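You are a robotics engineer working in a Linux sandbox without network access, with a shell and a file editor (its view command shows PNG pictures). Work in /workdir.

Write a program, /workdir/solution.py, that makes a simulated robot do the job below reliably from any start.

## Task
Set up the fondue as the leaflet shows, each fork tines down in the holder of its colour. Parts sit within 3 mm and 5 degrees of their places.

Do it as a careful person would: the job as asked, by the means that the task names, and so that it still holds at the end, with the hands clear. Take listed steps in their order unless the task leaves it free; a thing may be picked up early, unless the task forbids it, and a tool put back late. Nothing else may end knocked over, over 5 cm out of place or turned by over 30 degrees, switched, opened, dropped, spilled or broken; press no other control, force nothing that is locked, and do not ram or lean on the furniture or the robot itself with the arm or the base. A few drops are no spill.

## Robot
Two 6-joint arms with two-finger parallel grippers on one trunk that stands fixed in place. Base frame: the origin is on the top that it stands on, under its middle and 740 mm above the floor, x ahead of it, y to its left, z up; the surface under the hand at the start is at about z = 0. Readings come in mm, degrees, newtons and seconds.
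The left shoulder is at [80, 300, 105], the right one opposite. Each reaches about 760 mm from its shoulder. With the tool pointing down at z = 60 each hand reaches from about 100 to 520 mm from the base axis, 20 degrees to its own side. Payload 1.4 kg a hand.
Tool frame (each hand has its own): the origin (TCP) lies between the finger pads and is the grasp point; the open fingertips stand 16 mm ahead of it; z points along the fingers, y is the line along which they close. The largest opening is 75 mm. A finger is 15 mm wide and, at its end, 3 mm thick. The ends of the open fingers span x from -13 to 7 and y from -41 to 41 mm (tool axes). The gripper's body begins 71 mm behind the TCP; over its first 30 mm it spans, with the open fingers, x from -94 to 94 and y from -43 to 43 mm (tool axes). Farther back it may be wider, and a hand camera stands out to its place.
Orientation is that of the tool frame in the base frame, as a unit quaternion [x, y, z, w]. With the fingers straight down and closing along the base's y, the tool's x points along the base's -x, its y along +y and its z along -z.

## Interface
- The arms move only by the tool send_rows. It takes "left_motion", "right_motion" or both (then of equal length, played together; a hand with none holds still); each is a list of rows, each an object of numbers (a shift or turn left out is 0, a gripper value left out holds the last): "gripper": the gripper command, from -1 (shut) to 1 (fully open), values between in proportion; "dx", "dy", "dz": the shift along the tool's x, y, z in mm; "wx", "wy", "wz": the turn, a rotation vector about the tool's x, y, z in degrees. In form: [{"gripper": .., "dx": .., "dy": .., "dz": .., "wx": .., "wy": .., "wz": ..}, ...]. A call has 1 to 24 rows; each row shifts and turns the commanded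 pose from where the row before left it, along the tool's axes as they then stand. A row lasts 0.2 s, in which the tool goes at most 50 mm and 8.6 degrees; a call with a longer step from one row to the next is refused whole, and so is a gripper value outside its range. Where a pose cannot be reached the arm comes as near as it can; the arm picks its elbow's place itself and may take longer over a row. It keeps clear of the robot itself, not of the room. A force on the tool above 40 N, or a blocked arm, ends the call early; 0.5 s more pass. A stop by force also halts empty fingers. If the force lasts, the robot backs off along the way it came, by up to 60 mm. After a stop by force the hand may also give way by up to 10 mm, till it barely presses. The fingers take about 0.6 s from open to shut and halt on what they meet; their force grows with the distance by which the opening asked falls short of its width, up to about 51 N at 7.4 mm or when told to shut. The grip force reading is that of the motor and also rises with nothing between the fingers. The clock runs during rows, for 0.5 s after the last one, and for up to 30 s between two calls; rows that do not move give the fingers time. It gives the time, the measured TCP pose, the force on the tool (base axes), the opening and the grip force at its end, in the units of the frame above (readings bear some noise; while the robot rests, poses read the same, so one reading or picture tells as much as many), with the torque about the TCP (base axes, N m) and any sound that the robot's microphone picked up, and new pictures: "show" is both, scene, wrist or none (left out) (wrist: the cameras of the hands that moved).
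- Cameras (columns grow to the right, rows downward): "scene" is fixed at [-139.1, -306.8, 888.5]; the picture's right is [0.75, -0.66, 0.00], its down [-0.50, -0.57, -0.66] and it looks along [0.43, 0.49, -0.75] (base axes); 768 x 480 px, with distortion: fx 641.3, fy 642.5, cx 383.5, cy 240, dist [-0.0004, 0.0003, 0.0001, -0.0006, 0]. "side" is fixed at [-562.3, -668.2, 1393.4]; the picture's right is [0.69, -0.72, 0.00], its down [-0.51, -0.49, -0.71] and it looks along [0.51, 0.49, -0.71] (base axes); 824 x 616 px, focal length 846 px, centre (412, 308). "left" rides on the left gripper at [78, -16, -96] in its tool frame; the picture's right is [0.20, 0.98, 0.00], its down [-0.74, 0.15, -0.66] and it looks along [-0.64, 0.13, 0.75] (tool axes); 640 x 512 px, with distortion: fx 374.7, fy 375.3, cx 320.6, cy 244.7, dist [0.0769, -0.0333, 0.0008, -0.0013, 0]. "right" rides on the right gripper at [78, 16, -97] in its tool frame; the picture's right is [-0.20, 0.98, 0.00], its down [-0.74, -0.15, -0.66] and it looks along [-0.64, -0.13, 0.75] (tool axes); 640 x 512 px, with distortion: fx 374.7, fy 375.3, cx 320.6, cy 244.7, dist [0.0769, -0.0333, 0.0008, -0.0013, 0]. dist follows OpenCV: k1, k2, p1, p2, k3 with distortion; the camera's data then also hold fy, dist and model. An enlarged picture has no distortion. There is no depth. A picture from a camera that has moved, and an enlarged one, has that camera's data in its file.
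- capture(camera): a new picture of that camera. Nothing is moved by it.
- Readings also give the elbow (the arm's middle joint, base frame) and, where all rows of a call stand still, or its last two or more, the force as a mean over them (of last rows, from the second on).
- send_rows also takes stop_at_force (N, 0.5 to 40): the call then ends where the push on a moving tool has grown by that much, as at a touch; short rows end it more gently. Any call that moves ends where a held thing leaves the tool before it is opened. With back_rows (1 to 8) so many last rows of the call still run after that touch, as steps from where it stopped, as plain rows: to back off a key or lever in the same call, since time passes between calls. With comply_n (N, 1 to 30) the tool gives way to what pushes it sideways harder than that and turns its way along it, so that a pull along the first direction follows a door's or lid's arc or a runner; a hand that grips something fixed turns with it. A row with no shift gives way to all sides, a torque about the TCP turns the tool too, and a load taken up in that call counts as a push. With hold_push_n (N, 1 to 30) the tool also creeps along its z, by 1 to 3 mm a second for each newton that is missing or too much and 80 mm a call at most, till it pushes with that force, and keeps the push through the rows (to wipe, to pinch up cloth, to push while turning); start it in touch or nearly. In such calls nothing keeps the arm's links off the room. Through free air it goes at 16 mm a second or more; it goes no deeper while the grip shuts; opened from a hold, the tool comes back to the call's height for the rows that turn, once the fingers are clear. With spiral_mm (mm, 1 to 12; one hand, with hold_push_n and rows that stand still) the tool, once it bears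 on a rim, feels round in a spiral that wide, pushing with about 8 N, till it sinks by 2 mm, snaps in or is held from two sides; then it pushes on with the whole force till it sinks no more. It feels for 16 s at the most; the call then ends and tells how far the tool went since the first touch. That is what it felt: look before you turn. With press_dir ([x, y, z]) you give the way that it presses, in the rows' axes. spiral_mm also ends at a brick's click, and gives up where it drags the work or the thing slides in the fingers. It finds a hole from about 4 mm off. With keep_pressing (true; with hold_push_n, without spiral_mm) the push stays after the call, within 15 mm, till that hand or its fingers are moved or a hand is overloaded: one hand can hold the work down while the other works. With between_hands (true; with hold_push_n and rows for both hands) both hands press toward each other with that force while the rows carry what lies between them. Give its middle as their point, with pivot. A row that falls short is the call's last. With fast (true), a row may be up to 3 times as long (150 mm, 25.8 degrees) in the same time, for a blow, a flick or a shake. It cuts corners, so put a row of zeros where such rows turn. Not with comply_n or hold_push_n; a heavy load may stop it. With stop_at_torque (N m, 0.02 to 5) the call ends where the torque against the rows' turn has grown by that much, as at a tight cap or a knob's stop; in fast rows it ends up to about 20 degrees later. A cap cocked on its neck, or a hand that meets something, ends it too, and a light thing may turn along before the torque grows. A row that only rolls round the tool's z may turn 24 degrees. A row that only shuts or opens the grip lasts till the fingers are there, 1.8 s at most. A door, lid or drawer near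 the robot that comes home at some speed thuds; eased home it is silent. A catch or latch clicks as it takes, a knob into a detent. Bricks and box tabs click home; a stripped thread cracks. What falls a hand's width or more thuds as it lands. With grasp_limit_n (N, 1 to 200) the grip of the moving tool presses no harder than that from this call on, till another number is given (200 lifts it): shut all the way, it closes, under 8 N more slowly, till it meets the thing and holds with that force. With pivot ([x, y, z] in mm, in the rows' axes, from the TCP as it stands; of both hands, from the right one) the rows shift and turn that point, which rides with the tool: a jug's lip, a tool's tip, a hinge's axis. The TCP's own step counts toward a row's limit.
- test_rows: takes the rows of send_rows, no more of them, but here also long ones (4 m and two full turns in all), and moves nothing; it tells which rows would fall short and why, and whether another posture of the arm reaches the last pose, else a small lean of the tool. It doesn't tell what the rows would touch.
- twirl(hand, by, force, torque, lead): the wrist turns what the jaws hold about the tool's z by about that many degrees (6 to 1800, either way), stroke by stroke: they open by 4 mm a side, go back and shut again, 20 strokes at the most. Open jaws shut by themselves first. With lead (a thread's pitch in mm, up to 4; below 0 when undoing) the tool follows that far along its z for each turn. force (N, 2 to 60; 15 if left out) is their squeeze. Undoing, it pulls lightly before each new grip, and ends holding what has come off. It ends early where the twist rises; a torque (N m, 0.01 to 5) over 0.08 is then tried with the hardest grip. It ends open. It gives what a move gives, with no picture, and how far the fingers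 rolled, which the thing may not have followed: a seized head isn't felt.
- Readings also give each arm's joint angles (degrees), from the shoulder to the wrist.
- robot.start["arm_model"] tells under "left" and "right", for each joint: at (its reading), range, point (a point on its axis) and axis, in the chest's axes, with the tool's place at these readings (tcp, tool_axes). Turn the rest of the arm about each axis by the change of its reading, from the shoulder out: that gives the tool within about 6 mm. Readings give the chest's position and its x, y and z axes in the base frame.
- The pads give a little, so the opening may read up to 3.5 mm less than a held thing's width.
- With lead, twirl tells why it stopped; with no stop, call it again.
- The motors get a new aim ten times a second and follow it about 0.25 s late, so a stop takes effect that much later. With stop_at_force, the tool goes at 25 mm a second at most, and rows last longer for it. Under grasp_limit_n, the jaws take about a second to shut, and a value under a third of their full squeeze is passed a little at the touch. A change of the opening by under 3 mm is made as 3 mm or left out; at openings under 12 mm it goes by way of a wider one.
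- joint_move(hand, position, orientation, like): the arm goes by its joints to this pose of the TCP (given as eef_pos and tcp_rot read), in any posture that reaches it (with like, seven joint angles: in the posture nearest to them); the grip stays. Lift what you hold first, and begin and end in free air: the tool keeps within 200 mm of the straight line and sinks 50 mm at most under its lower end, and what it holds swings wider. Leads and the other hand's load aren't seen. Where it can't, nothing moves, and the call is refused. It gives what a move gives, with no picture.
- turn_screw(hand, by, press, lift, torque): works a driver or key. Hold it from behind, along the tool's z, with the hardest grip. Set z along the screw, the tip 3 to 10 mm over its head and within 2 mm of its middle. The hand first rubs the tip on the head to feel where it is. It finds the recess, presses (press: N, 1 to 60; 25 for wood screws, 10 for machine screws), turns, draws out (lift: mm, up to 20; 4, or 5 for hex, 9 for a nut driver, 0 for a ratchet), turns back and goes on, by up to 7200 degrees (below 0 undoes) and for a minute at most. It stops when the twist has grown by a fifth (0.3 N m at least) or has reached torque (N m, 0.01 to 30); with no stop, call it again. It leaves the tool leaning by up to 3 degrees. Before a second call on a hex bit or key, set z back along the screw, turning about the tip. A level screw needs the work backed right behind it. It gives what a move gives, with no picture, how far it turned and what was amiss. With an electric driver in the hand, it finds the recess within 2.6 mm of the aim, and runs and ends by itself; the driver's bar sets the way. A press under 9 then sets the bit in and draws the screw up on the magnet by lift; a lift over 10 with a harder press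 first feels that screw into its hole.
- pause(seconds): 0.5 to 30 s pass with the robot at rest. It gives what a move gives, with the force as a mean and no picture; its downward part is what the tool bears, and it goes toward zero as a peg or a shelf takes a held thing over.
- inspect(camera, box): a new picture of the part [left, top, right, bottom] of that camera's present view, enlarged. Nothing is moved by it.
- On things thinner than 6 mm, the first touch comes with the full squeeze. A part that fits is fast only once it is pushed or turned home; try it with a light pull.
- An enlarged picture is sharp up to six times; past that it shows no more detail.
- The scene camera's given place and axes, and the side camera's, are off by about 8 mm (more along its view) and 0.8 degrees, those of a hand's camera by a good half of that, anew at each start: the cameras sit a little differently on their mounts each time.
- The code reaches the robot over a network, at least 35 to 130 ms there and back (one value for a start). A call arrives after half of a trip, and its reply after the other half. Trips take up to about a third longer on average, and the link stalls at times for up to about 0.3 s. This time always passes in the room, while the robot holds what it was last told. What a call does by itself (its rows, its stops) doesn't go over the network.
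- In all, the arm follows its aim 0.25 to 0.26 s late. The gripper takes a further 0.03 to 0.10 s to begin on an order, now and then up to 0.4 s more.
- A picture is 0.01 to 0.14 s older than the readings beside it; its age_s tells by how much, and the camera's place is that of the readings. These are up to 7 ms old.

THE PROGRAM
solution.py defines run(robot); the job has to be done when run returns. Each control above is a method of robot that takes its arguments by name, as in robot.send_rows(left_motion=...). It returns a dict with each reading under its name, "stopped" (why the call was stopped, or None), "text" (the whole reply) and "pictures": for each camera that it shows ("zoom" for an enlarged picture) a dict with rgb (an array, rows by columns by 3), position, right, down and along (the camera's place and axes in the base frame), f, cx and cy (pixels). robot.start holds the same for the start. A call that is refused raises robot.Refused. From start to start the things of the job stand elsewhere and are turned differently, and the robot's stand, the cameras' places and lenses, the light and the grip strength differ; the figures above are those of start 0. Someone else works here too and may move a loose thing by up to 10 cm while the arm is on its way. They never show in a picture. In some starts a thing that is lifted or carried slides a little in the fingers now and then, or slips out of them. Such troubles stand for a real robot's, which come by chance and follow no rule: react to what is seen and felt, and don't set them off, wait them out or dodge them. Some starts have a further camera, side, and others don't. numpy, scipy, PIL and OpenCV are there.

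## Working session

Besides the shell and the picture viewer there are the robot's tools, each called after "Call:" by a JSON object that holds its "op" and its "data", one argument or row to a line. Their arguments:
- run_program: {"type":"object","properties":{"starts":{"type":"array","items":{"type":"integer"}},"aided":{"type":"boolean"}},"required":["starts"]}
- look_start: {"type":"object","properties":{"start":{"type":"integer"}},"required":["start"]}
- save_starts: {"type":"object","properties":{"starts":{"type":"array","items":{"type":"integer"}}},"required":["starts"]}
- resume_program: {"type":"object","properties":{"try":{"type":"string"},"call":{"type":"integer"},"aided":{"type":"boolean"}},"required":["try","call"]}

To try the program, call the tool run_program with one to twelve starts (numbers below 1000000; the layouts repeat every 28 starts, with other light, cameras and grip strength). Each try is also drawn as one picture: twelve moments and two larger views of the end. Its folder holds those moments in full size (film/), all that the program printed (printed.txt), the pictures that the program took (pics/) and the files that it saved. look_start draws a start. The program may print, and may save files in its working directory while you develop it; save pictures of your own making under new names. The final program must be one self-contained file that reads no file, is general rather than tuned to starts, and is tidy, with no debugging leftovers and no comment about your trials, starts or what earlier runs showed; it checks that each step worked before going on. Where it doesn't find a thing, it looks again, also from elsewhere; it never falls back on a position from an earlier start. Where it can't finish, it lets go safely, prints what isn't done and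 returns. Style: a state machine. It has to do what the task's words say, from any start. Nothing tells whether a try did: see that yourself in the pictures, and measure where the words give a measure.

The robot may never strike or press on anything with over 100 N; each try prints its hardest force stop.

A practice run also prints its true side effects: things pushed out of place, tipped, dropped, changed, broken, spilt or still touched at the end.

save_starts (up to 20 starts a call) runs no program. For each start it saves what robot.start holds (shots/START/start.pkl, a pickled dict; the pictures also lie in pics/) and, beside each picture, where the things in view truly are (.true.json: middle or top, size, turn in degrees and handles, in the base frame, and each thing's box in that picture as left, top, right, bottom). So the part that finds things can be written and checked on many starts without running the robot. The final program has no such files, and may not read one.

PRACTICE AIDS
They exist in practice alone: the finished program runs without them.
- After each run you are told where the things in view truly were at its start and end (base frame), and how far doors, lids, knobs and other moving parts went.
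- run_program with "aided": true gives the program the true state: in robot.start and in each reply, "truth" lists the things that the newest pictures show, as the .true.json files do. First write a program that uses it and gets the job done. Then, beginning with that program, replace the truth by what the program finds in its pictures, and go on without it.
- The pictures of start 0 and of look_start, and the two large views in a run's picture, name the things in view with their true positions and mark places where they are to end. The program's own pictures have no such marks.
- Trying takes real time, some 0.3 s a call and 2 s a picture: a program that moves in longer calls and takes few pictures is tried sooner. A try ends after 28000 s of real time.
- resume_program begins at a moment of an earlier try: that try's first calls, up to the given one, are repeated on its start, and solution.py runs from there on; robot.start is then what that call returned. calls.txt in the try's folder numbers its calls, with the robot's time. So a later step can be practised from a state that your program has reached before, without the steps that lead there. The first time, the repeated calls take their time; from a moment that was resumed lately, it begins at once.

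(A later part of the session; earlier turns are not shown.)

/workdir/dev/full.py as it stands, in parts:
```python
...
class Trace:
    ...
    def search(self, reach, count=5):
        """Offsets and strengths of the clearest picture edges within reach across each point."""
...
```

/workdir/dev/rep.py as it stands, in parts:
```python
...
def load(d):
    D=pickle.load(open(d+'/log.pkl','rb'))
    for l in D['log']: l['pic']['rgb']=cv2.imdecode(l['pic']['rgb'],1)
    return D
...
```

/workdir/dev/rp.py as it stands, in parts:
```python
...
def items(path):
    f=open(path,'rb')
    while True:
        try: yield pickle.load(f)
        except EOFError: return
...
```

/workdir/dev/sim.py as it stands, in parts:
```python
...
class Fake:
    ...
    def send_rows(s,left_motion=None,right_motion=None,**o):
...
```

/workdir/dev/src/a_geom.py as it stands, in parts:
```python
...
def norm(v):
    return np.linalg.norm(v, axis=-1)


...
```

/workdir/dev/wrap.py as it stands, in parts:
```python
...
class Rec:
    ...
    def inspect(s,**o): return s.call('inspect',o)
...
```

```bash
cd /workdir/runs/026_start392/pics; ls | grep png | sort -n | tail -42 | tr '\n' ' '; cat 999_right.json; python - <<'EOF'
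import cv2,numpy as np,glob,json,os
fs=sorted(glob.glob('*_right.png'),key=lambda f:int(f.split('_')[0]))[-34:]
from scipy.spatial.transform import Rotation
for f in fs:
    j=json.load(open(f[:-3]+'json')); print(f,np.round(j['position'],1),np.round(j['along'],2),np.round(j['right'],2))
EOF
```

```text
942_zoom.png 943_right.png 948_zoom.png 949_right.png 955_right.png 960_right.png 966_right.png 974_right.png 977_right.png 982_right.png 989_right.png 994_right.png 999_right.png 1003_right.png 1010_right.png 1022_right.png 1027_right.png 1033_right.png 1043_right.png 1049_right.png 1055_right.png 1065_right.png 1071_right.png 1077_right.png 1088_right.png 1093_right.png 1099_right.png 1108_right.png 1114_right.png 1120_right.png 1129_right.png 1135_right.png 1141_right.png 1149_right.png 1154_right.png 1161_right.png 1169_right.png 1175_right.png 1181_right.png 1192_right.png 1198_right.png 1204_right.png {"position": [151.1, -46.0, 165.9], "right": [0.9148, 0.3781, 0.1421], "down": [0.294, -0.8646, 0.4075], "along": [0.2769, -0.3309, -0.9021], "f": 374.7, "cx": 320.6, "cy": 244.7, "fy": 375.3, "dist": [0.0769, -0.0333, 0.0008, -0.0013, 0], "model": "radial", "age_s": 0.033}977_right.png [ 228.3 -170.1  110.8] [-0.34  0.76 -0.55] [-0.92 -0.38  0.04]
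982_right.png [ 229.  -167.1   95.5] [-0.33  0.75 -0.57] [-0.93 -0.38  0.04]
989_right.png [ 226.2 -166.9   91.3] [-0.32  0.75 -0.58] [-0.93 -0.37  0.03]
994_right.png [ 226.2 -162.5  121.7] [-0.3   0.76 -0.57] [-0.93 -0.37 -0.01]
999_right.png [151.1 -46.  165.9] [ 0.28 -0.33 -0.9 ] [0.91 0.38 0.14]
1003_right.png [155.3 -47.  149.1] [ 0.26 -0.32 -0.91] [0.92 0.37 0.14]
1010_right.png [153.4 -47.3 136.1] [ 0.26 -0.32 -0.91] [0.92 0.37 0.13]
1022_right.png [149.6 -48.9 163.1] [ 0.25 -0.35 -0.9 ] [0.92 0.38 0.11]
1027_right.png [151.1 -46.8 146.9] [ 0.27 -0.31 -0.91] [0.92 0.37 0.14]
1033_right.png [152.5 -48.7 136.7] [ 0.25 -0.3  -0.92] [0.92 0.37 0.13]
1043_right.png [149.6 -48.8 163.4] [ 0.26 -0.31 -0.91] [0.91 0.39 0.13]
1049_right.png [151.5 -45.9 147.5] [ 0.26 -0.31 -0.91] [0.92 0.38 0.14]
1055_right.png [151.6 -48.4 136.6] [ 0.25 -0.3  -0.92] [0.92 0.37 0.13]
1065_right.png [146.9 -47.4 161. ] [ 0.26 -0.32 -0.91] [0.91 0.39 0.12]
1071_right.png [151.1 -45.7 147.7] [ 0.27 -0.31 -0.91] [0.92 0.38 0.14]
1077_right.png [150.9 -48.1 136.2] [ 0.26 -0.31 -0.92] [0.92 0.37 0.13]
1088_right.png [149.5 -47.5 162. ] [ 0.26 -0.32 -0.91] [0.92 0.38 0.12]
1093_right.png [149.8 -45.9 146.9] [ 0.27 -0.31 -0.91] [0.91 0.38 0.14]
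1099_right.png [150.8 -48.1 134. ] [ 0.25 -0.31 -0.92] [0.92 0.37 0.12]
1108_right.png [147.9 -48.2 161.2] [ 0.26 -0.32 -0.91] [0.91 0.38 0.12]
1114_right.png [151.8 -46.1 146.6] [ 0.27 -0.32 -0.91] [0.92 0.37 0.14]
1120_right.png [151.  -47.3 133.8] [ 0.26 -0.32 -0.91] [0.92 0.38 0.13]
1129_right.png [146.9 -47.4 160.1] [ 0.26 -0.32 -0.91] [0.91 0.39 0.12]
1135_right.png [152.6 -45.6 146.4] [ 0.27 -0.32 -0.91] [0.92 0.37 0.14]
1141_right.png [149.8 -46.6 133. ] [ 0.26 -0.32 -0.91] [0.92 0.38 0.13]
1149_right.png [147.4 -47.2 159.7] [ 0.26 -0.33 -0.91] [0.92 0.38 0.12]
1154_right.png [150.5 -45.5 145. ] [ 0.27 -0.32 -0.91] [0.92 0.38 0.14]
1161_right.png [148.5 -46.4 132.4] [ 0.27 -0.33 -0.91] [0.91 0.38 0.13]
1169_right.png [147.1 -47.5 160.6] [ 0.27 -0.32 -0.91] [0.91 0.39 0.13]
1175_right.png [150.4 -44.3 146.4] [ 0.27 -0.32 -0.91] [0.92 0.38 0.14]
1181_right.png [149.9 -47.  133.1] [ 0.26 -0.32 -0.91] [0.92 0.38 0.13]
1192_right.png [145.9 -45.9 160. ] [ 0.26 -0.33 -0.91] [0.91 0.39 0.12]
1198_right.png [150.8 -45.2 144.3] [ 0.28 -0.32 -0.91] [0.92 0.38 0.14]
1204_right.png [148.6 -46.4 132.7] [ 0.26 -0.33 -0.91] [0.92 0.38 0.12]
```

```bash
cd /workdir/runs/026_start392/pics; python - <<'EOF'
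import cv2,numpy as np
ims=[]
for n in (982,989,994,999,1003,1010,1022,1033,1204):
    im=cv2.imread('%d_right.png'%n); cv2.putText(im,str(n),(5,30),0,1,(0,255,255),2); ims.append(cv2.resize(im,None,fx=.8,fy=.8,interpolation=cv2.INTER_AREA))
cv2.imwrite('/workdir/view/a.png',np.vstack([np.hstack(ims[i:i+3]) for i in(0,3,6)]))
EOF
```

```text
(no output)
```

View /workdir/view/a.png

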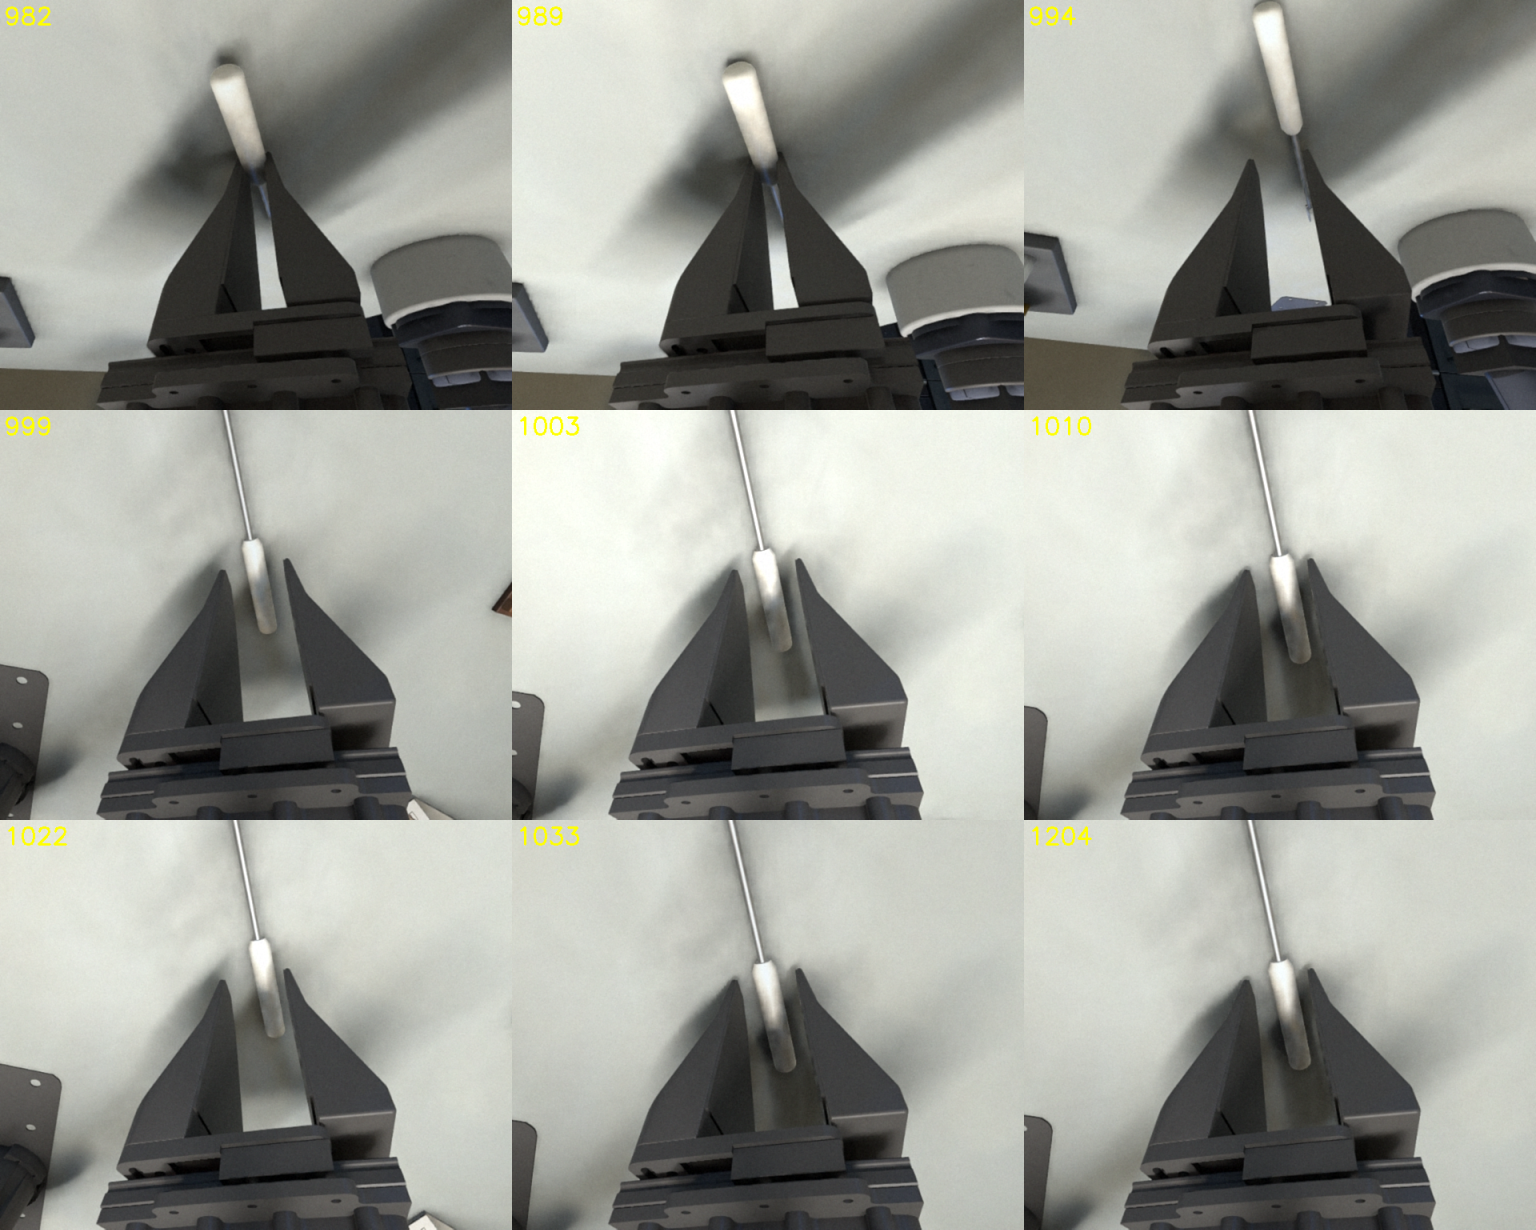

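```bash
cd /workdir; sed -n 985,1026p runs/026_start392/calls.txt | awk '{printf "%s:%s:%s ",$1,$2,substr($4,1,1)}'
cat > solution.py <<'EOF'
import numpy as np
from scipy.spatial.transform import Rotation
def run(robot):
    def show(tag,r):
        R=Rotation.from_quat(r['right_tcp_rot']).as_matrix()
        print(tag,np.round(r['right_eef_pos'],1),'F',np.round(r['right_force'],1),'T',np.round(r['right_torque'],2),'y',R[:,1].round(2),r['stopped'] if 'stopped' in r else '')
        return R
    R=show('start',robot.start)
    def move(dz,**o):
        d=R.T@np.array([0,0,dz]); return robot.send_rows(right_motion=[dict(dx=d[0],dy=d[1],dz=d[2])],**o)
    for i in range(9): show('up',move(2))
    show('up',move(6))
    for i in range(12): show('down',move(-2))
    r=robot.inspect(camera='scene',box=[330,390,560,480])
    print([t for t in r['truth'] if 'white' in t['name']])
EOF
```

```text
985:1220.0:s 986:1220.8:s 987:1221.6:s 988:1222.4:s 989:1223.4:p 990:1223.6:c 991:1224.8:s 992:1225.6:s 993:1226.4:s 994:1227.2:s 995:1228.3:p 996:1228.4:c 997:1229.3:s 998:1230.1:s 999:1231.1:s 1000:1232.1:s 1001:1233.1:s 1002:1234.5:s 1003:1235.8:s 1004:1236.6:s 1005:1237.7:p 1006:1237.8:c 1007:1239.2:s 1008:1240.0:s 1009:1240.8:s 1010:1241.6:s 1011:1242.7:p 1012:1242.7:c 1013:1244.1:s 1014:1245.0:s 1015:1245.8:s 1016:1246.5:s 1017:1247.6:p 1018:1247.7:c 1019:1248.6:s 1020:1249.4:s 1021:1250.3:s 1022:1251.3:s 1023:1252.3:s 1024:1253.7:s 1025:1255.0:s 1026:1255.9:s 
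```

Call:
{"op": "resume_program", "data": {
  "try": "026_start392",
  "call": 1017,
  "aided": true
}}

```text
start 392: the program ran to its end; ended at 1265 s after 23 calls; force stops 3, the hardest at 45 N; side effects: none; picture: runs/027_start392/film.png
truly, at the start (base frame, mm): fondue slate middle [423.0, 213.0, 34.0], turned -94.0 degrees; blue fondue fork middle [449.0, -1.0, 15.0], turned 2.0 degrees; yellow fondue fork middle [377.0, -3.0, 15.0], turned 2.0 degrees; green fondue fork middle [485.0, 0.0, 15.0], turned 2.0 degrees; white fondue fork middle [413.0, -2.0, 15.0], turned 2.0 degrees; fondue burner middle [271.0, 310.0, 16.0], turned -168.0 degrees; flame ring middle [287.0, 451.0, 6.0], turned 90.0 degrees; pot stand middle [493.0, 435.0, 36.0], turned -92.0 degrees; fondue pot middle [602.0, -53.0, 28.0], turned -90.0 degrees; splash guard middle [508.0, -186.0, 12.0], turned -91.0 degrees; fondue lid middle [287.0, -15.0, 15.0], turned 153.0 degrees; new cone middle [288.0, -286.0, 17.0], turned -90.0 degrees; crank nut middle [236.0, -406.0, 125.0], turned -90.0 degrees; bridge bar middle [236.0, -406.0, 93.0], turned -90.0 degrees; leaflet middle [447.0, -497.0, 133.0], turned -110.0 degrees; coffee mill middle [236.0, -406.0, 63.0], turned -90.0 degrees
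truly, at the end (base frame, mm): fondue slate middle [423.0, 213.0, 34.0], turned -94.0 degrees; blue fondue fork middle [362.0, 132.0, 92.0], turned -146.0 degrees; yellow fondue fork middle [400.0, 129.0, 93.0], turned -131.0 degrees; green fondue fork middle [436.0, 126.0, 93.0], turned -162.0 degrees; white fondue fork middle [173.0, -60.0, 6.0], turned 32.0 degrees; fondue burner middle [425.0, 237.0, 30.0], turned 156.0 degrees; flame ring middle [425.0, 237.0, 43.0], turned 40.0 degrees; pot stand middle [425.0, 238.0, 50.0], turned -94.0 degrees; fondue pot middle [424.0, 237.0, 106.0], turned 84.0 degrees; splash guard middle [424.0, 237.0, 139.0], turned 10.0 degrees; fondue lid middle [425.0, 237.0, 161.0], turned -123.0 degrees; new cone middle [288.0, -286.0, 17.0], turned -90.0 degrees; fork rest middle [432.0, -9.0, 6.0], turned -88.0 degrees; coffee mill middle [236.0, -406.0, 63.0], turned -90.0 degrees; bridge bar middle [236.0, -406.0, 93.0], turned -90.0 degrees; mill crank middle [196.0, -406.0, 121.0], turned -180.0 degrees
start [182.3 -83.1  22.6] F [ 3.1 -9.  18.4] T [-0.47  0.25  0.11] y [0.82 0.54 0.19] None
up [182.4 -83.   22.9] F [ 3.  -6.4 12.4] T [-0.3   0.18  0.01] y [0.82 0.54 0.19] None
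up [182.5 -82.7  23.6] F [ 1.5 -2.7  4.2] T [-0.14  0.15  0.04] y [0.82 0.54 0.2 ] None
up [182.7 -82.6  23.9] F [ 0.5 -3.  -1.3] T [0.03 0.02 0.  ] y [0.82 0.54 0.2 ] None
up [185.9 -81.8  26.1] F [ 1.5 -1.5 -3.3] T [0.04 0.06 0.03] y [0.81 0.54 0.21] None
up [187.6 -80.4  28.6] F [ 1.6 -0.7 -3.1] T [ 0.07 -0.02  0.02] y [0.81 0.54 0.22] None
up [188.1 -79.8  30.5] F [ 0.9 -1.1 -3.5] T [ 0.12 -0.06  0.02] y [0.81 0.54 0.23] None
up [188.  -79.9  32.7] F [ 1.9 -0.9 -3.4] T [ 0.11 -0.03  0.  ] y [0.81 0.54 0.23] None
up [187.7 -80.   34.7] F [ 0.3 -0.3 -3.8] T [0.09 0.01 0.03] y [0.81 0.54 0.23] None
up [187.8 -79.9  36.9] F [ 0.5 -0.6 -3.8] T [ 0.1  -0.03  0.  ] y [0.81 0.54 0.22] None
up [187.4 -79.2  43. ] F [ 1.7 -0.7 -3.4] T [0.07 0.02 0.03] y [0.81 0.54 0.23] None
down [186.3 -80.   42. ] F [ 0.2 -1.5  2.4] T [0.04 0.02 0.  ] y [0.81 0.54 0.22] None
down [185.  -81.1  40.1] F [ 1.4 -1.1  2.5] T [0.03 0.09 0.04] y [0.81 0.54 0.21] None
down [185.3 -81.1  38.6] F [0.5 0.7 3.1] T [0.02 0.05 0.03] y [0.81 0.54 0.21] None
down [185.6 -81.   36. ] F [-1.1  0.1  2.7] T [-0.01  0.08  0.07] y [0.81 0.54 0.21] None
down [185.3 -81.   34.1] F [-0.2 -0.5  3.1] T [-0.01  0.07  0.06] y [0.81 0.54 0.21] None
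down [186.1 -81.3  31.7] F [0.5 1.  2.7] T [-0.06  0.11  0.  ] y [0.81 0.54 0.21] None
down [185.  -81.8  29.4] F [ 0.6 -1.4  2.1] T [-0.08  0.08  0.03] y [0.81 0.54 0.21] None
down [185.6 -81.2  28.2] F [ 0.4 -0.4  2.4] T [-0.03  0.09  0.04] y [0.81 0.54 0.22] None
down [186.4 -81.2  26.1] F [-0.1  0.3  2.7] T [ 0.    0.1  -0.01] y [0.81 0.54 0.21] None
down [185.6 -81.4  23.8] F [-0.2 -1.   5.9] T [-0.19  0.03  0.  ] y [0.81 0.54 0.21] None
down [184.9 -81.5  23.4] F [-0.6 -4.7 13.1] T [-0.37  0.08  0.01] y [0.81 0.54 0.21] None
down [184.8 -81.6  23.1] F [ 1.  -4.4 18.3] T [-0.47  0.15  0.05] y [0.81 0.54 0.21] None
[{'name': 'white fondue fork', 'centre': [173.0, -60.0, 6.0], 'size': [12.0, 12.0, 157.0], 'yaw': 32.0, 'tilt': 90, 'foot_top_z': [-2.0, 13.0]}]
```

```bash
cd /workdir; cp dev/full.py solution.py; ls runs/0{15,16,18,20,23,24}_*/log.txt | wc -l; grep -n -A14 "grasp right blue" runs/020_start305/log.txt | cut -c1-190 | head -40; cat > dev/fz.py <<'EOF'
"""fz.py: the upward force during the descents of logged grasps"""
import glob,re,sys,numpy as np,collections
np.set_printoptions(precision=1,suppress=True,linewidth=200)
G=[]
for f in sorted(glob.glob('/workdir/runs/0*_start*/log.txt')):
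    if f.split('/')[3][:3] not in sys.argv[1:]: continue
    cur=None
    for l in open(f):
        w=l.split()
        if len(w)>3 and w[2]=='grasp':
            m=re.search(r'grasp (\w+) (.*?) (top|across|offer|take) tilt (\d+) at \[(.*?)\]',l)
            cur=dict(run=f.split('/')[3],n=int(w[0]),arm=m[1],thing=m[2],kind=m[3],at=np.array(m[5].split(),float),A=[],stage=0); G.append(cur)
        elif cur and len(w)>2 and w[2]=='look': cur['stage']+=1
        elif cur and len(w)>2 and w[2]=='app':
            e,t,F=[np.array(x.split(),float) for x in re.findall(r'\[(.*?)\]',l)]; cur['A'].append((cur['stage'],e[2],t[2],F[2]))
        elif len(w)>2 and w[2] in('grasped','SETBACK'):
            if cur: cur['end']=' '.join(w[2:])[:50]
            cur=None
G=[g for g in G if g['kind']!='take' and g['A']]
for name in('burner','flame ring','stand','pot','splash guard','lid','fork'):
  for low in ((0,1) if name=='fork' else (None,)):
    S=[g for g in G if g['thing'].endswith(name) and (low is None or (g['at'][2]<23)==low)]
    free=[a[3] for g in S for a in g['A'] if a[0]==1]; late=[max(a[3] for a in g['A'] if a[0]>1) for g in S if g['A'][-1][0]>1]
    rise=[max(a[3] for a in g['A'] if a[0]>1)-max(a[3] for a in g['A'] if a[0]==1) for g in S if g['A'][-1][0]>1]
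    P=[0,5,50,95,99,100]; print(name,low,len(S),'free',np.percentile(free,P),'late',np.percentile(late,P),'rise',np.percentile(rise,P))
for g in G:
    A=np.array(g['A'])
    if A[-1,0]>1 and A[A[:,0]>1,3].max()-A[A[:,0]==1,3].max()>7: print(g['run'],g['n'],g['thing'],g['at'],'st',A[:,0].astype(int),'ez',A[:,1],'Fz',A[:,3].round(),g.get('end'))
EOF
python dev/fz.py 015 016 018 020 023 024
```

```text
60
burner None 49 free [-3.3 -2.   1.8  3.4  3.8  3.9] late [2.1 2.3 3.  3.7 4.  4. ] rise [-0.9 -0.7  0.6  1.5  2.   2.4]
flame ring None 48 free [-3.  -1.5  1.4  3.3  3.6  3.8] late [2.  2.2 3.  5.4 6.7 7.5] rise [-1.3 -1.   0.5  2.6  4.3  5.5]
stand None 47 free [-3.8 -2.6  1.7  3.1  3.7  3.8] late [1.7 2.1 3.  3.5 3.7 3.8] rise [-0.9 -0.5  0.2  1.3  1.7  1.9]
pot None 70 free [-4.3 -2.9  1.6  3.2  3.5  3.8] late [1.4 1.7 3.  3.5 4.1 4.2] rise [-1.5 -1.   0.3  1.6  1.9  2.2]
splash guard None 111 free [-4.1 -2.6  1.3  3.3  3.7  4.1] late [1.4 2.  3.  3.9 4.2 4.4] rise [-1.8 -0.8  0.3  1.6  2.2  3.9]
lid None 52 free [-3.5 -1.8  1.7  3.4  3.9  4. ] late [1.8 2.3 3.  3.7 3.8 3.9] rise [-1.4 -0.7  0.1  1.4  1.7  1.9]
fork 0 204 free [-3.6 -1.8  1.1  3.1  3.6  3.9] late [ 0.7  1.5  2.9  6.2 22.5 25.5] rise [-2.3 -0.9  0.5  4.1 19.3 22.4]
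fork 1 18 free [-1.5 -1.   1.8  3.2  4.2  4.2] late [ 3.1  3.3 15.2 25.7 30.7 31.9] rise [ 0.   0.2 12.7 23.5 28.3 29.5]
015_start65 888 white fork [201.8  76.   16.6] st [1 1 1 2 2 2 3 3 3 3] ez [-0.4  1.1  0.9 -1.6 -0.5 -0.1 -3.8 -3.2 -2.5 -2.3] Fz [ 3.  0. -2.  2.  7.  6. 12. 14. 19. 17.] grasped True gap 10.1
015_start65 967 white fork [231.1 -24.6  17.8] st [1 1 1 1 2 2 2 2 3 3 3 3] ez [-2.4 -0.4  0.2  0.8 -1.3 -1.  -0.9 -0.9 -3.6 -2.7 -2.8 -2.4] Fz [ 2.  2.  2.  2.  4.  5.  6.  5. 11. 16. 18. 17.] grasped True gap 10.3
016_start83 719 white fork [189.9   7.5  17.9] st [1 1 1 2 2 3 3 3 3] ez [-2.9  0.8  0.3 -1.5 -0.3 -2.2 -2.1 -1.7 -1.2] Fz [ 3.  0. -0.  2.  4. 10. 13. 17. 20.] grasped True gap 10.1
016_start93 733 white fork [209.5  65.3  16.2] st [1 1 1 1 2 2 2 2 3 3 3 3] ez [-0.1  2.2  1.5  1.4 -3.2 -2.  -1.7 -1.1 -3.9 -3.7 -3.1 -2.5] Fz [ 2. -1. -0. -1.  3.  6.  8. 10. 14. 19. 25. 24.] grasped True gap 10.1
016_start97 678 white fork [209.9 127.3  15.7] st [1 1 2 2 2 2 3 3 3 3] ez [ 0.3  0.2 -2.1 -0.   0.5  0.2 -2.6 -2.  -1.7 -1.5] Fz [ 2.  2.  3.  6.  6.  4.  2. 10. 10. 11.] grasped True gap 9.9
018_start115 582 yellow fork [449.1  41.7  26.5] st [1 1 2 2 3 3 3 3] ez [-2.3  0.2 -0.1  0.3 -2.3 -1.7 -1.4 -1.4] Fz [ 3.  2.  3.  1.  4. 13. 13. 11.] grasped True gap 10.4
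018_start115 813 white fork [190.3  81.1  17.4] st [1 1 1 1 2 2 2 2 3 3 3 3] ez [-1.3  1.2  0.3  0.9 -2.6  0.1  0.2 -0.1 -2.6 -2.  -2.1 -2.2] Fz [ 3.  1.  0.  2.  3.  6.  4.  3.  8. 12. 10. 10.] grasped True gap 9.9
018_start119 744 yellow fork [312.  -28.8  21.8] st [1 1 2 2 2 2 3 3 3 3] ez [-1.7 -0.  -3.  -2.7 -1.9 -1.5 -4.5 -4.  -4.1 -4.2] Fz [ 3.  1.  7. 10. 12.  9. 18. 20. 19. 19.] grasped True gap 10.1
020_start303 657 white fork [209.9 -52.5  19. ] st [1 1 2 2 2 2 3 3 3 3] ez [-3.6  0.1  0.3  0.1 -0.   0.  -2.2 -1.5 -1.6 -1.4] Fz [ 3.  2.  8.  4.  5.  5. 12. 16. 16. 20.] grasped True gap 10.4
023_start361 200 yellow fork [324.9 166.5  37.9] st [1 1 1 1 2 2 2 2 3 3 3 3] ez [ 2.4  2.6  1.1  0.1 -2.5 -0.2 -0.2 -0.1 -2.3 -1.8 -1.7 -1.3] Fz [ 3. -2. -2. -2.  3.  7.  5.  8. 15. 18. 21. 22.] grasped True gap 15.6
023_start372 133 white fork [150.2 -21.9  29.3] st [1 1 1 2 2 3 3 3 3] ez [ 1.3  1.6  1.  -1.6 -0.2 -2.4 -2.3 -1.9 -1.7] Fz [ 3. -1. -1.  3.  9. 16. 18. 24. 26.] grasped True gap 9.8
023_start374 244 green fork [491.4 335.2  25. ] st [1 1 1 1 2 2 2 2 3 3 3 3] ez [-1.3  0.  -0.1 -0.1 -2.5 -1.6 -1.4 -1.3 -4.2 -3.1 -2.8 -2. ] Fz [ 1. -1. -0.  1.  6. 12.  9. 12. 18. 21. 23. 23.] grasped True gap 10.4
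023_start374 289 green fork [205.1  50.6  16.3] st [1 1 1 2 2 2 2 3 3 3 3] ez [ 0.7  1.5  1.3 -4.2 -3.6 -3.2 -2.8 -2.9 -1.5 -1.5 -1.5] Fz [ 2.  0. -1. 10. 16. 22. 24. 29. 32. 32. 31.] grasped True gap 10.0
023_start376 249 white fork [306.5 -17.   17. ] st [1 1 1 1 2 2 2 2 3 3 3 3] ez [-1.6  1.3  1.5  1.3 -2.6 -2.5 -1.8 -1.6 -4.5 -3.5 -3.4 -3. ] Fz [ 3.  1. -1.  1.  5.  7.  9.  6. 15. 19. 20. 22.] grasped True gap 10.6
023_start377 205 green fork [305.7 -35.2  29.1] st [1 1 1 1 2 2 2 2 3 3 3 3] ez [ 0.7  1.1  2.2  1.9 -4.9 -2.2 -2.2 -1.6 -4.1 -3.4 -3.1 -2.4] Fz [ 2.  0.  1. -3.  2.  5.  4.  4. 13. 13. 14. 18.] grasped True gap 10.1
023_start378 118 white fork [206.2 -47.8  30.4] st [1 1 2 2 2 3 3 3 3] ez [-1.8 -0.  -1.4 -0.9 -0.6 -3.1 -2.7 -2.6 -2.4] Fz [ 3.  2.  2.  5.  3.  9. 11. 16. 18.] grasped True gap 10.0
024_start361 116 white fork [285.1 -22.5  21. ] st [1 1 2 2 2 2 3 3 3 3] ez [-0.8  0.9 -2.3 -2.3 -1.7 -1.8 -3.5 -2.8 -2.6 -3.1] Fz [ 2.  0.  4.  8. 10.  7. 15. 16. 16. 15.] grasped True gap 10.6
024_start372 123 white fork [157.7  31.8  15.4] st [1 1 2 3 3 3 3] ez [ 0.   0.5 -0.4 -2.3 -1.5 -1.5 -1.3] Fz [ 3. -1.  3.  9. 12. 12. 14.] grasped True gap 10.0
024_start373 217 yellow fork [361.1  31.9  27.7] st [1 1 2 2 2 2 3 3 3 3] ez [ 0.8  0.2 -4.1 -1.7 -1.1 -1.  -3.3 -3.2 -3.  -2.3] Fz [-1. -0.  3.  8.  5.  4. 12. 13. 17. 15.] grasped True gap 10.6
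024_start376 126 white fork [223.1 -13.6  24.6] st [1 1 2 2 3 3 3 3] ez [-0.8 -0.3 -0.3 -0.4 -2.6 -2.  -1.1 -1. ] Fz [ 2.  3.  5.  2. 11. 17. 22. 22.] grasped True gap 9.9grep: runs/020_start305/log.txt: No such file or directory
```

```bash
cd /workdir; cat > /tmp/m026.py <<'EOF'
import numpy as np
D={404:((330,236,-107),[(254,170),(291,159),(326,148),(363,138)],[(337,260),(338,260),(337,260),(338,260),(338,260),(338,260)],-107,-108),
405:((393,214,-89),[(341,128),(379,129),(416,136),(455,134)],[(392,238),(393,238),(393,239),(395,238),(395,238),(395,238)],-89,-89),
406:((397,227,-90),[(342,142),(380,142),(418,148),(453,141)],[(397,252),(398,253),(397,252),(398,251),(398,251),(398,252)],-90,-91),
407:((447,227,-90),[(392,142),(428,141),(466,141),(503,141)],[(446,252),(447,252),(447,252),(448,252),(448,252),(448,251)],-90,91),
390:((366,216,-17),[(424,135),(438,170),(454,209),(463,251)],[(342,223),(343,223),(343,223),(343,223),(343,223),(343,222)],-137,-16),
391:((447,227,-90),[(392,142),(428,141),(463,142),(503,141)],[(446,252),(447,252),(447,252),(448,251),(448,251),(448,251)],-90,-90),
392:((423,213,-94),[(362,132),(400,129),(436,126),(173,-60)],[(425,237),(425,237),(425,238),(424,237),(424,237),(425,237)],-94,84),
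393:((359,401,-164),[(263,430),(274,392),(281,359),(292,321)],[(384,408),(384,408),(384,408),(384,408),(384,408),(384,409)],-164,17),
394:((316,226,9),[(409,184),(401,224),(397,259),(386,299)],[(292,221),(292,221),(291,222),(291,223),(291,223),(291,223)],-111,10),
395:((447,227,-90),[(392,142),(429,149),(466,141),(504,141)],[(446,252),(446,252),(447,252),(448,253),(448,253),(448,253)],-90,-91),
397:((275,172,8),[(362,125),(357,162),(357,203),(348,237)],[(251,168),(251,167),(251,168),(251,169),(251,169),(251,168)],128,8),
399:((354,184,-177),[(269,233),(272,195),(273,158),(278,120)],[(380,186),(380,186),(378,186),(380,185),(380,185),(380,185)],-177,3)}
import re
ALL={}
for f in('/tmp/m022.py','/tmp/m025.py'):
    s=open(f).read(); ns={}; exec(s[:s.index('for s,')],ns); ALL.update(ns['D'])
ALL.update(D); P=[]
for s,((x,y,a),F,S,ys,yp) in ALL.items():
    c,n=np.cos(np.radians(a)),np.sin(np.radians(a)); R=np.array([[c,n],[-n,c]])
    f=(np.array(F)-(x,y))@R.T-[(82,v) for v in(-57,-19,19,57)]; st=(np.array(S)-(x,y))@R.T-(-25,0); P.append(st@R)
    if s in D: print(s,'forks',np.linalg.norm(f,axis=1).round(1),'stack',np.linalg.norm(st,axis=1).round(1),(ys-a+60)%120-60,(yp-a+90)%180-90)
P=np.array(P); print('mean (base axes)',P.mean(0).round(2).tolist(),'\nsd',P.std(0).round(2).tolist())
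EOF
python /tmp/m026.py; grep -h "MISFIT pot" runs/020_*/log.txt | cut -c1-150 | head -8; python - <<'EOF'
import glob,re,numpy as np
np.set_printoptions(precision=2,suppress=True,linewidth=200)
import pickle
for name in ('pot','splash guard','lid'):
    rows=[]
    for f in sorted(glob.glob('/workdir/runs/0[12][0680]_start*/log.txt')):
        for l in open(f):
            if 'MISFIT '+name in l and 'TRUE' in l:
                v=[np.array(x.split(),float) for x in re.findall(r'\[(.*?)\]',l)]
                seat,ab,tr=v[0][:2],v[1][:2],v[2][:2]
                rows.append((f.split('/')[3],*seat,*ab,*tr))
    A=np.array([r[1:] for r in rows]); d=A[:,2:4]-A[:,4:6]; ok=np.linalg.norm(d,axis=1)<4
    print(name,len(A),'believed-true (slate axes) mean',d[ok].mean(0),'sd',d[ok].std(0),' believed off seat (base axes)',A[ok,:2].mean(0),A[ok,:2].std(0))
EOF
python - <<'EOF'
import glob,re,numpy as np
F=[];cur=False
for f in sorted(glob.glob('/workdir/runs/0*_start*/log.txt')):
    if f.split('/')[3][:3]<'015': continue
    for l in open(f):
        w=l.split()
        if len(w)>3 and w[2]=='grasp': cur=' take ' in l
        elif len(w)>2 and w[2] in('grasped','SETBACK'): cur=False
        elif cur and len(w)>2 and w[2]=='app': F.append(np.array(re.findall(r'\[(.*?)\]',l)[2].split(),float))
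print('take',len(F),np.percentile(F,[0,1,50,99,100],axis=0).T)
EOF
```

```text
404 forks [4.9 5.2 4.4 3.8] stack [0.3 0.7 0.3 0.7 0.7 0.7] 0 -1
405 forks [4.7 4.5 4.5 3.7] stack [1.1 1.1 0.4 2.6 2.6 2.6] 0 0
406 forks [3.6 3.6 3.6 4.1] stack [0.  1.4 0.  1.4 1.4 1. ] 0 -1
407 forks [3.6 4.  4.  4.1] stack [1.  0.  0.  1.  1.  1.4] 0 1
390 forks [4.5 4.  4.2 4.9] stack [0.3 1.  1.  1.  1.  1.6] 0 1
391 forks [3.6 4.  4.2 4.1] stack [1.  0.  0.  1.4 1.4 1.4] 0 0
392 forks [  3.5   3.9   3.9 354.6] stack [1.  1.  0.3 1.2 1.2 1. ] 0 -2
393 forks [3.5 4.8 4.6 4.7] stack [1.  1.  1.  1.  1.  1.5] 0 1
394 forks [3.4 4.1 3.3 4.4] stack [1.3 1.3 0.3 1.  1.  1. ] 0 1
395 forks [3.6 4.1 4.  4. ] stack [1.  1.  0.  1.4 1.4 1.4] 0 -1
397 forks [2.9 3.2 3.5 2.9] stack [0.9 1.7 0.9 0.9 0.9 0.9] 0 0
399 forks [3.6 3.8 2.7 4. ] stack [1.2 1.2 1.2 1.1 1.1 1.1] 0 0
mean (base axes) [[-0.01, -0.12], [0.24, -0.14], [0.16, 0.08], [0.66, 0.05], [0.66, 0.05], [0.85, -0.03]] 
sd [[0.61, 0.57], [0.63, 0.66], [0.49, 0.46], [0.73, 0.75], [0.73, 0.75], [0.58, 0.76]]
 260   366  MISFIT pot 0.29 [   0.5    0.3    0.1   -0.2    0.2 -179.5] abs [-0.8  0.4 -0.1] TRUE [-1.   0.   0.1] tilt 0
 260   366  MISFIT pot 0.29 [   0.5    0.3    0.1   -0.2    0.2 -179.5] abs [-0.8  0.4 -0.1] TRUE [-1.   0.   0.1] tilt 0
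 345   483  MISFIT pot 0.46 [   0.7    0.7    0.2   -0.     0.1 -178.8] abs [-1.2  0.6 -0.1] TRUE [-1.   0.   0.1] tilt 0
 345   483  MISFIT pot 0.46 [   0.7    0.7    0.2   -0.     0.1 -178.8] abs [-1.2  0.6 -0.1] TRUE [-1.   0.   0.1] tilt 0
 397   549  MISFIT pot 0.32 [   0.7    0.1   -0.    -0.1    0.2 -179.2] abs [-0.6  0.7 -0.3] TRUE [-1.   0.   0.1] tilt 0
 397   549  MISFIT pot 0.32 [   0.7    0.1   -0.    -0.1    0.2 -179.2] abs [-0.6  0.7 -0.3] TRUE [-1.   0.   0.1] tilt 0
 683   940  MISFIT pot 0.29 [   0.6    0.4    0.    -0.2    1.9 -179.5] abs [-0.5  0.7 -0.1] TRUE [-1.   0.   0.1] tilt 0
 683   940  MISFIT pot 0.29 [   0.6    0.4    0.    -0.2    1.9 -179.5] abs [-0.5  0.7 -0.1] TRUE [-1.   0.   0.1] tilt 0
pot 264 believed-true (slate axes) mean [0.06 0.09] sd [0.53 0.6 ]  believed off seat (base axes) [ 0.3  -0.05] [0.75 0.77]
splash guard 118 believed-true (slate axes) mean [-0.01  0.25] sd [0.41 0.66]  believed off seat (base axes) [0.26 0.11] [0.42 0.49]
lid 116 believed-true (slate axes) mean [0.01 0.17] sd [0.45 0.45]  believed off seat (base axes) [ 0.15 -0.  ] [0.27 0.33]
take 479 [[-5.7   -5.022 -1.6    3.322  5.5  ]
 [-5.5   -4.444  1.6    5.3    5.8  ]
 [-5.2   -4.122 -0.2    3.944  4.8  ]]
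```

```bash
cd /workdir; ls dev dev/src old runs | head -120; cmp dev/full.py solution.py && echo same
```

```text
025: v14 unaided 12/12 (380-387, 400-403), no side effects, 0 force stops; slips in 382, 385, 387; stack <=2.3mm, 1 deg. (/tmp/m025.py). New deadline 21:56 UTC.
026: v14 unaided 404-407 + 390-395, 397, 399
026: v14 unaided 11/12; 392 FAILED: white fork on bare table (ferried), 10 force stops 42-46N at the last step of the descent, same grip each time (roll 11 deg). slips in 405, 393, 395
dev:
__pycache__
b1.py
b2.py
b3.py
build.py
col.pkl
cr.py
d1.py
d2.py
d3.py
d4.py
d5.py
dims.py
dims015
drops.py
e40.py
e41.py
e42.py
e43.py
ed.py
ex1.py
ex2.py
ex3.py
ex4.py
ex5.py
ex6.py
ex7.py
f1.py
fallen_117.pkl
ff.py
fin.py
fl.py
fp.py
fq.py
fr.py
fr2.py
fs.py
full.py
fv.py
fv2.py
fz.py
g1.py
gr.py
hh.py
j1.py
j2.pkl
j2.py
j3.py
j4.py
j5.py
j6.py
j7.py
j8.py
k1.pkl
k1.py
k2.py
k3.py
k4.py
kin.py
lg.py
m1.py
mont.py
mot.py
moved.py
nc.py
nf.py
nr.py
old
ov.py
ovs.py
p1.py
pl.py
q1.py
q10.py
q11.py
q12.py
q2.py
q3.py
q4.py
q5.py
q6.py
q7.py
q8.py
q9.py
r1.py
r2.py
r3.py
r3h.py
r4.py
r5.py
raw.py
rep.py
rp.py
rq.py
rs.py
s1.pkl
s1.py
s2.py
s3.py
sat.py
sat2.py
sim.py
sl.py
snap
sp.py
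src
sv.py
sv2.py
sv3.py
t1.py
t2.py
t3.py
t4.py
t5.py
t6.py
truth.py
tx.py
vw.py
w1.py
samels: cannot access 'old': No such file or directory
```

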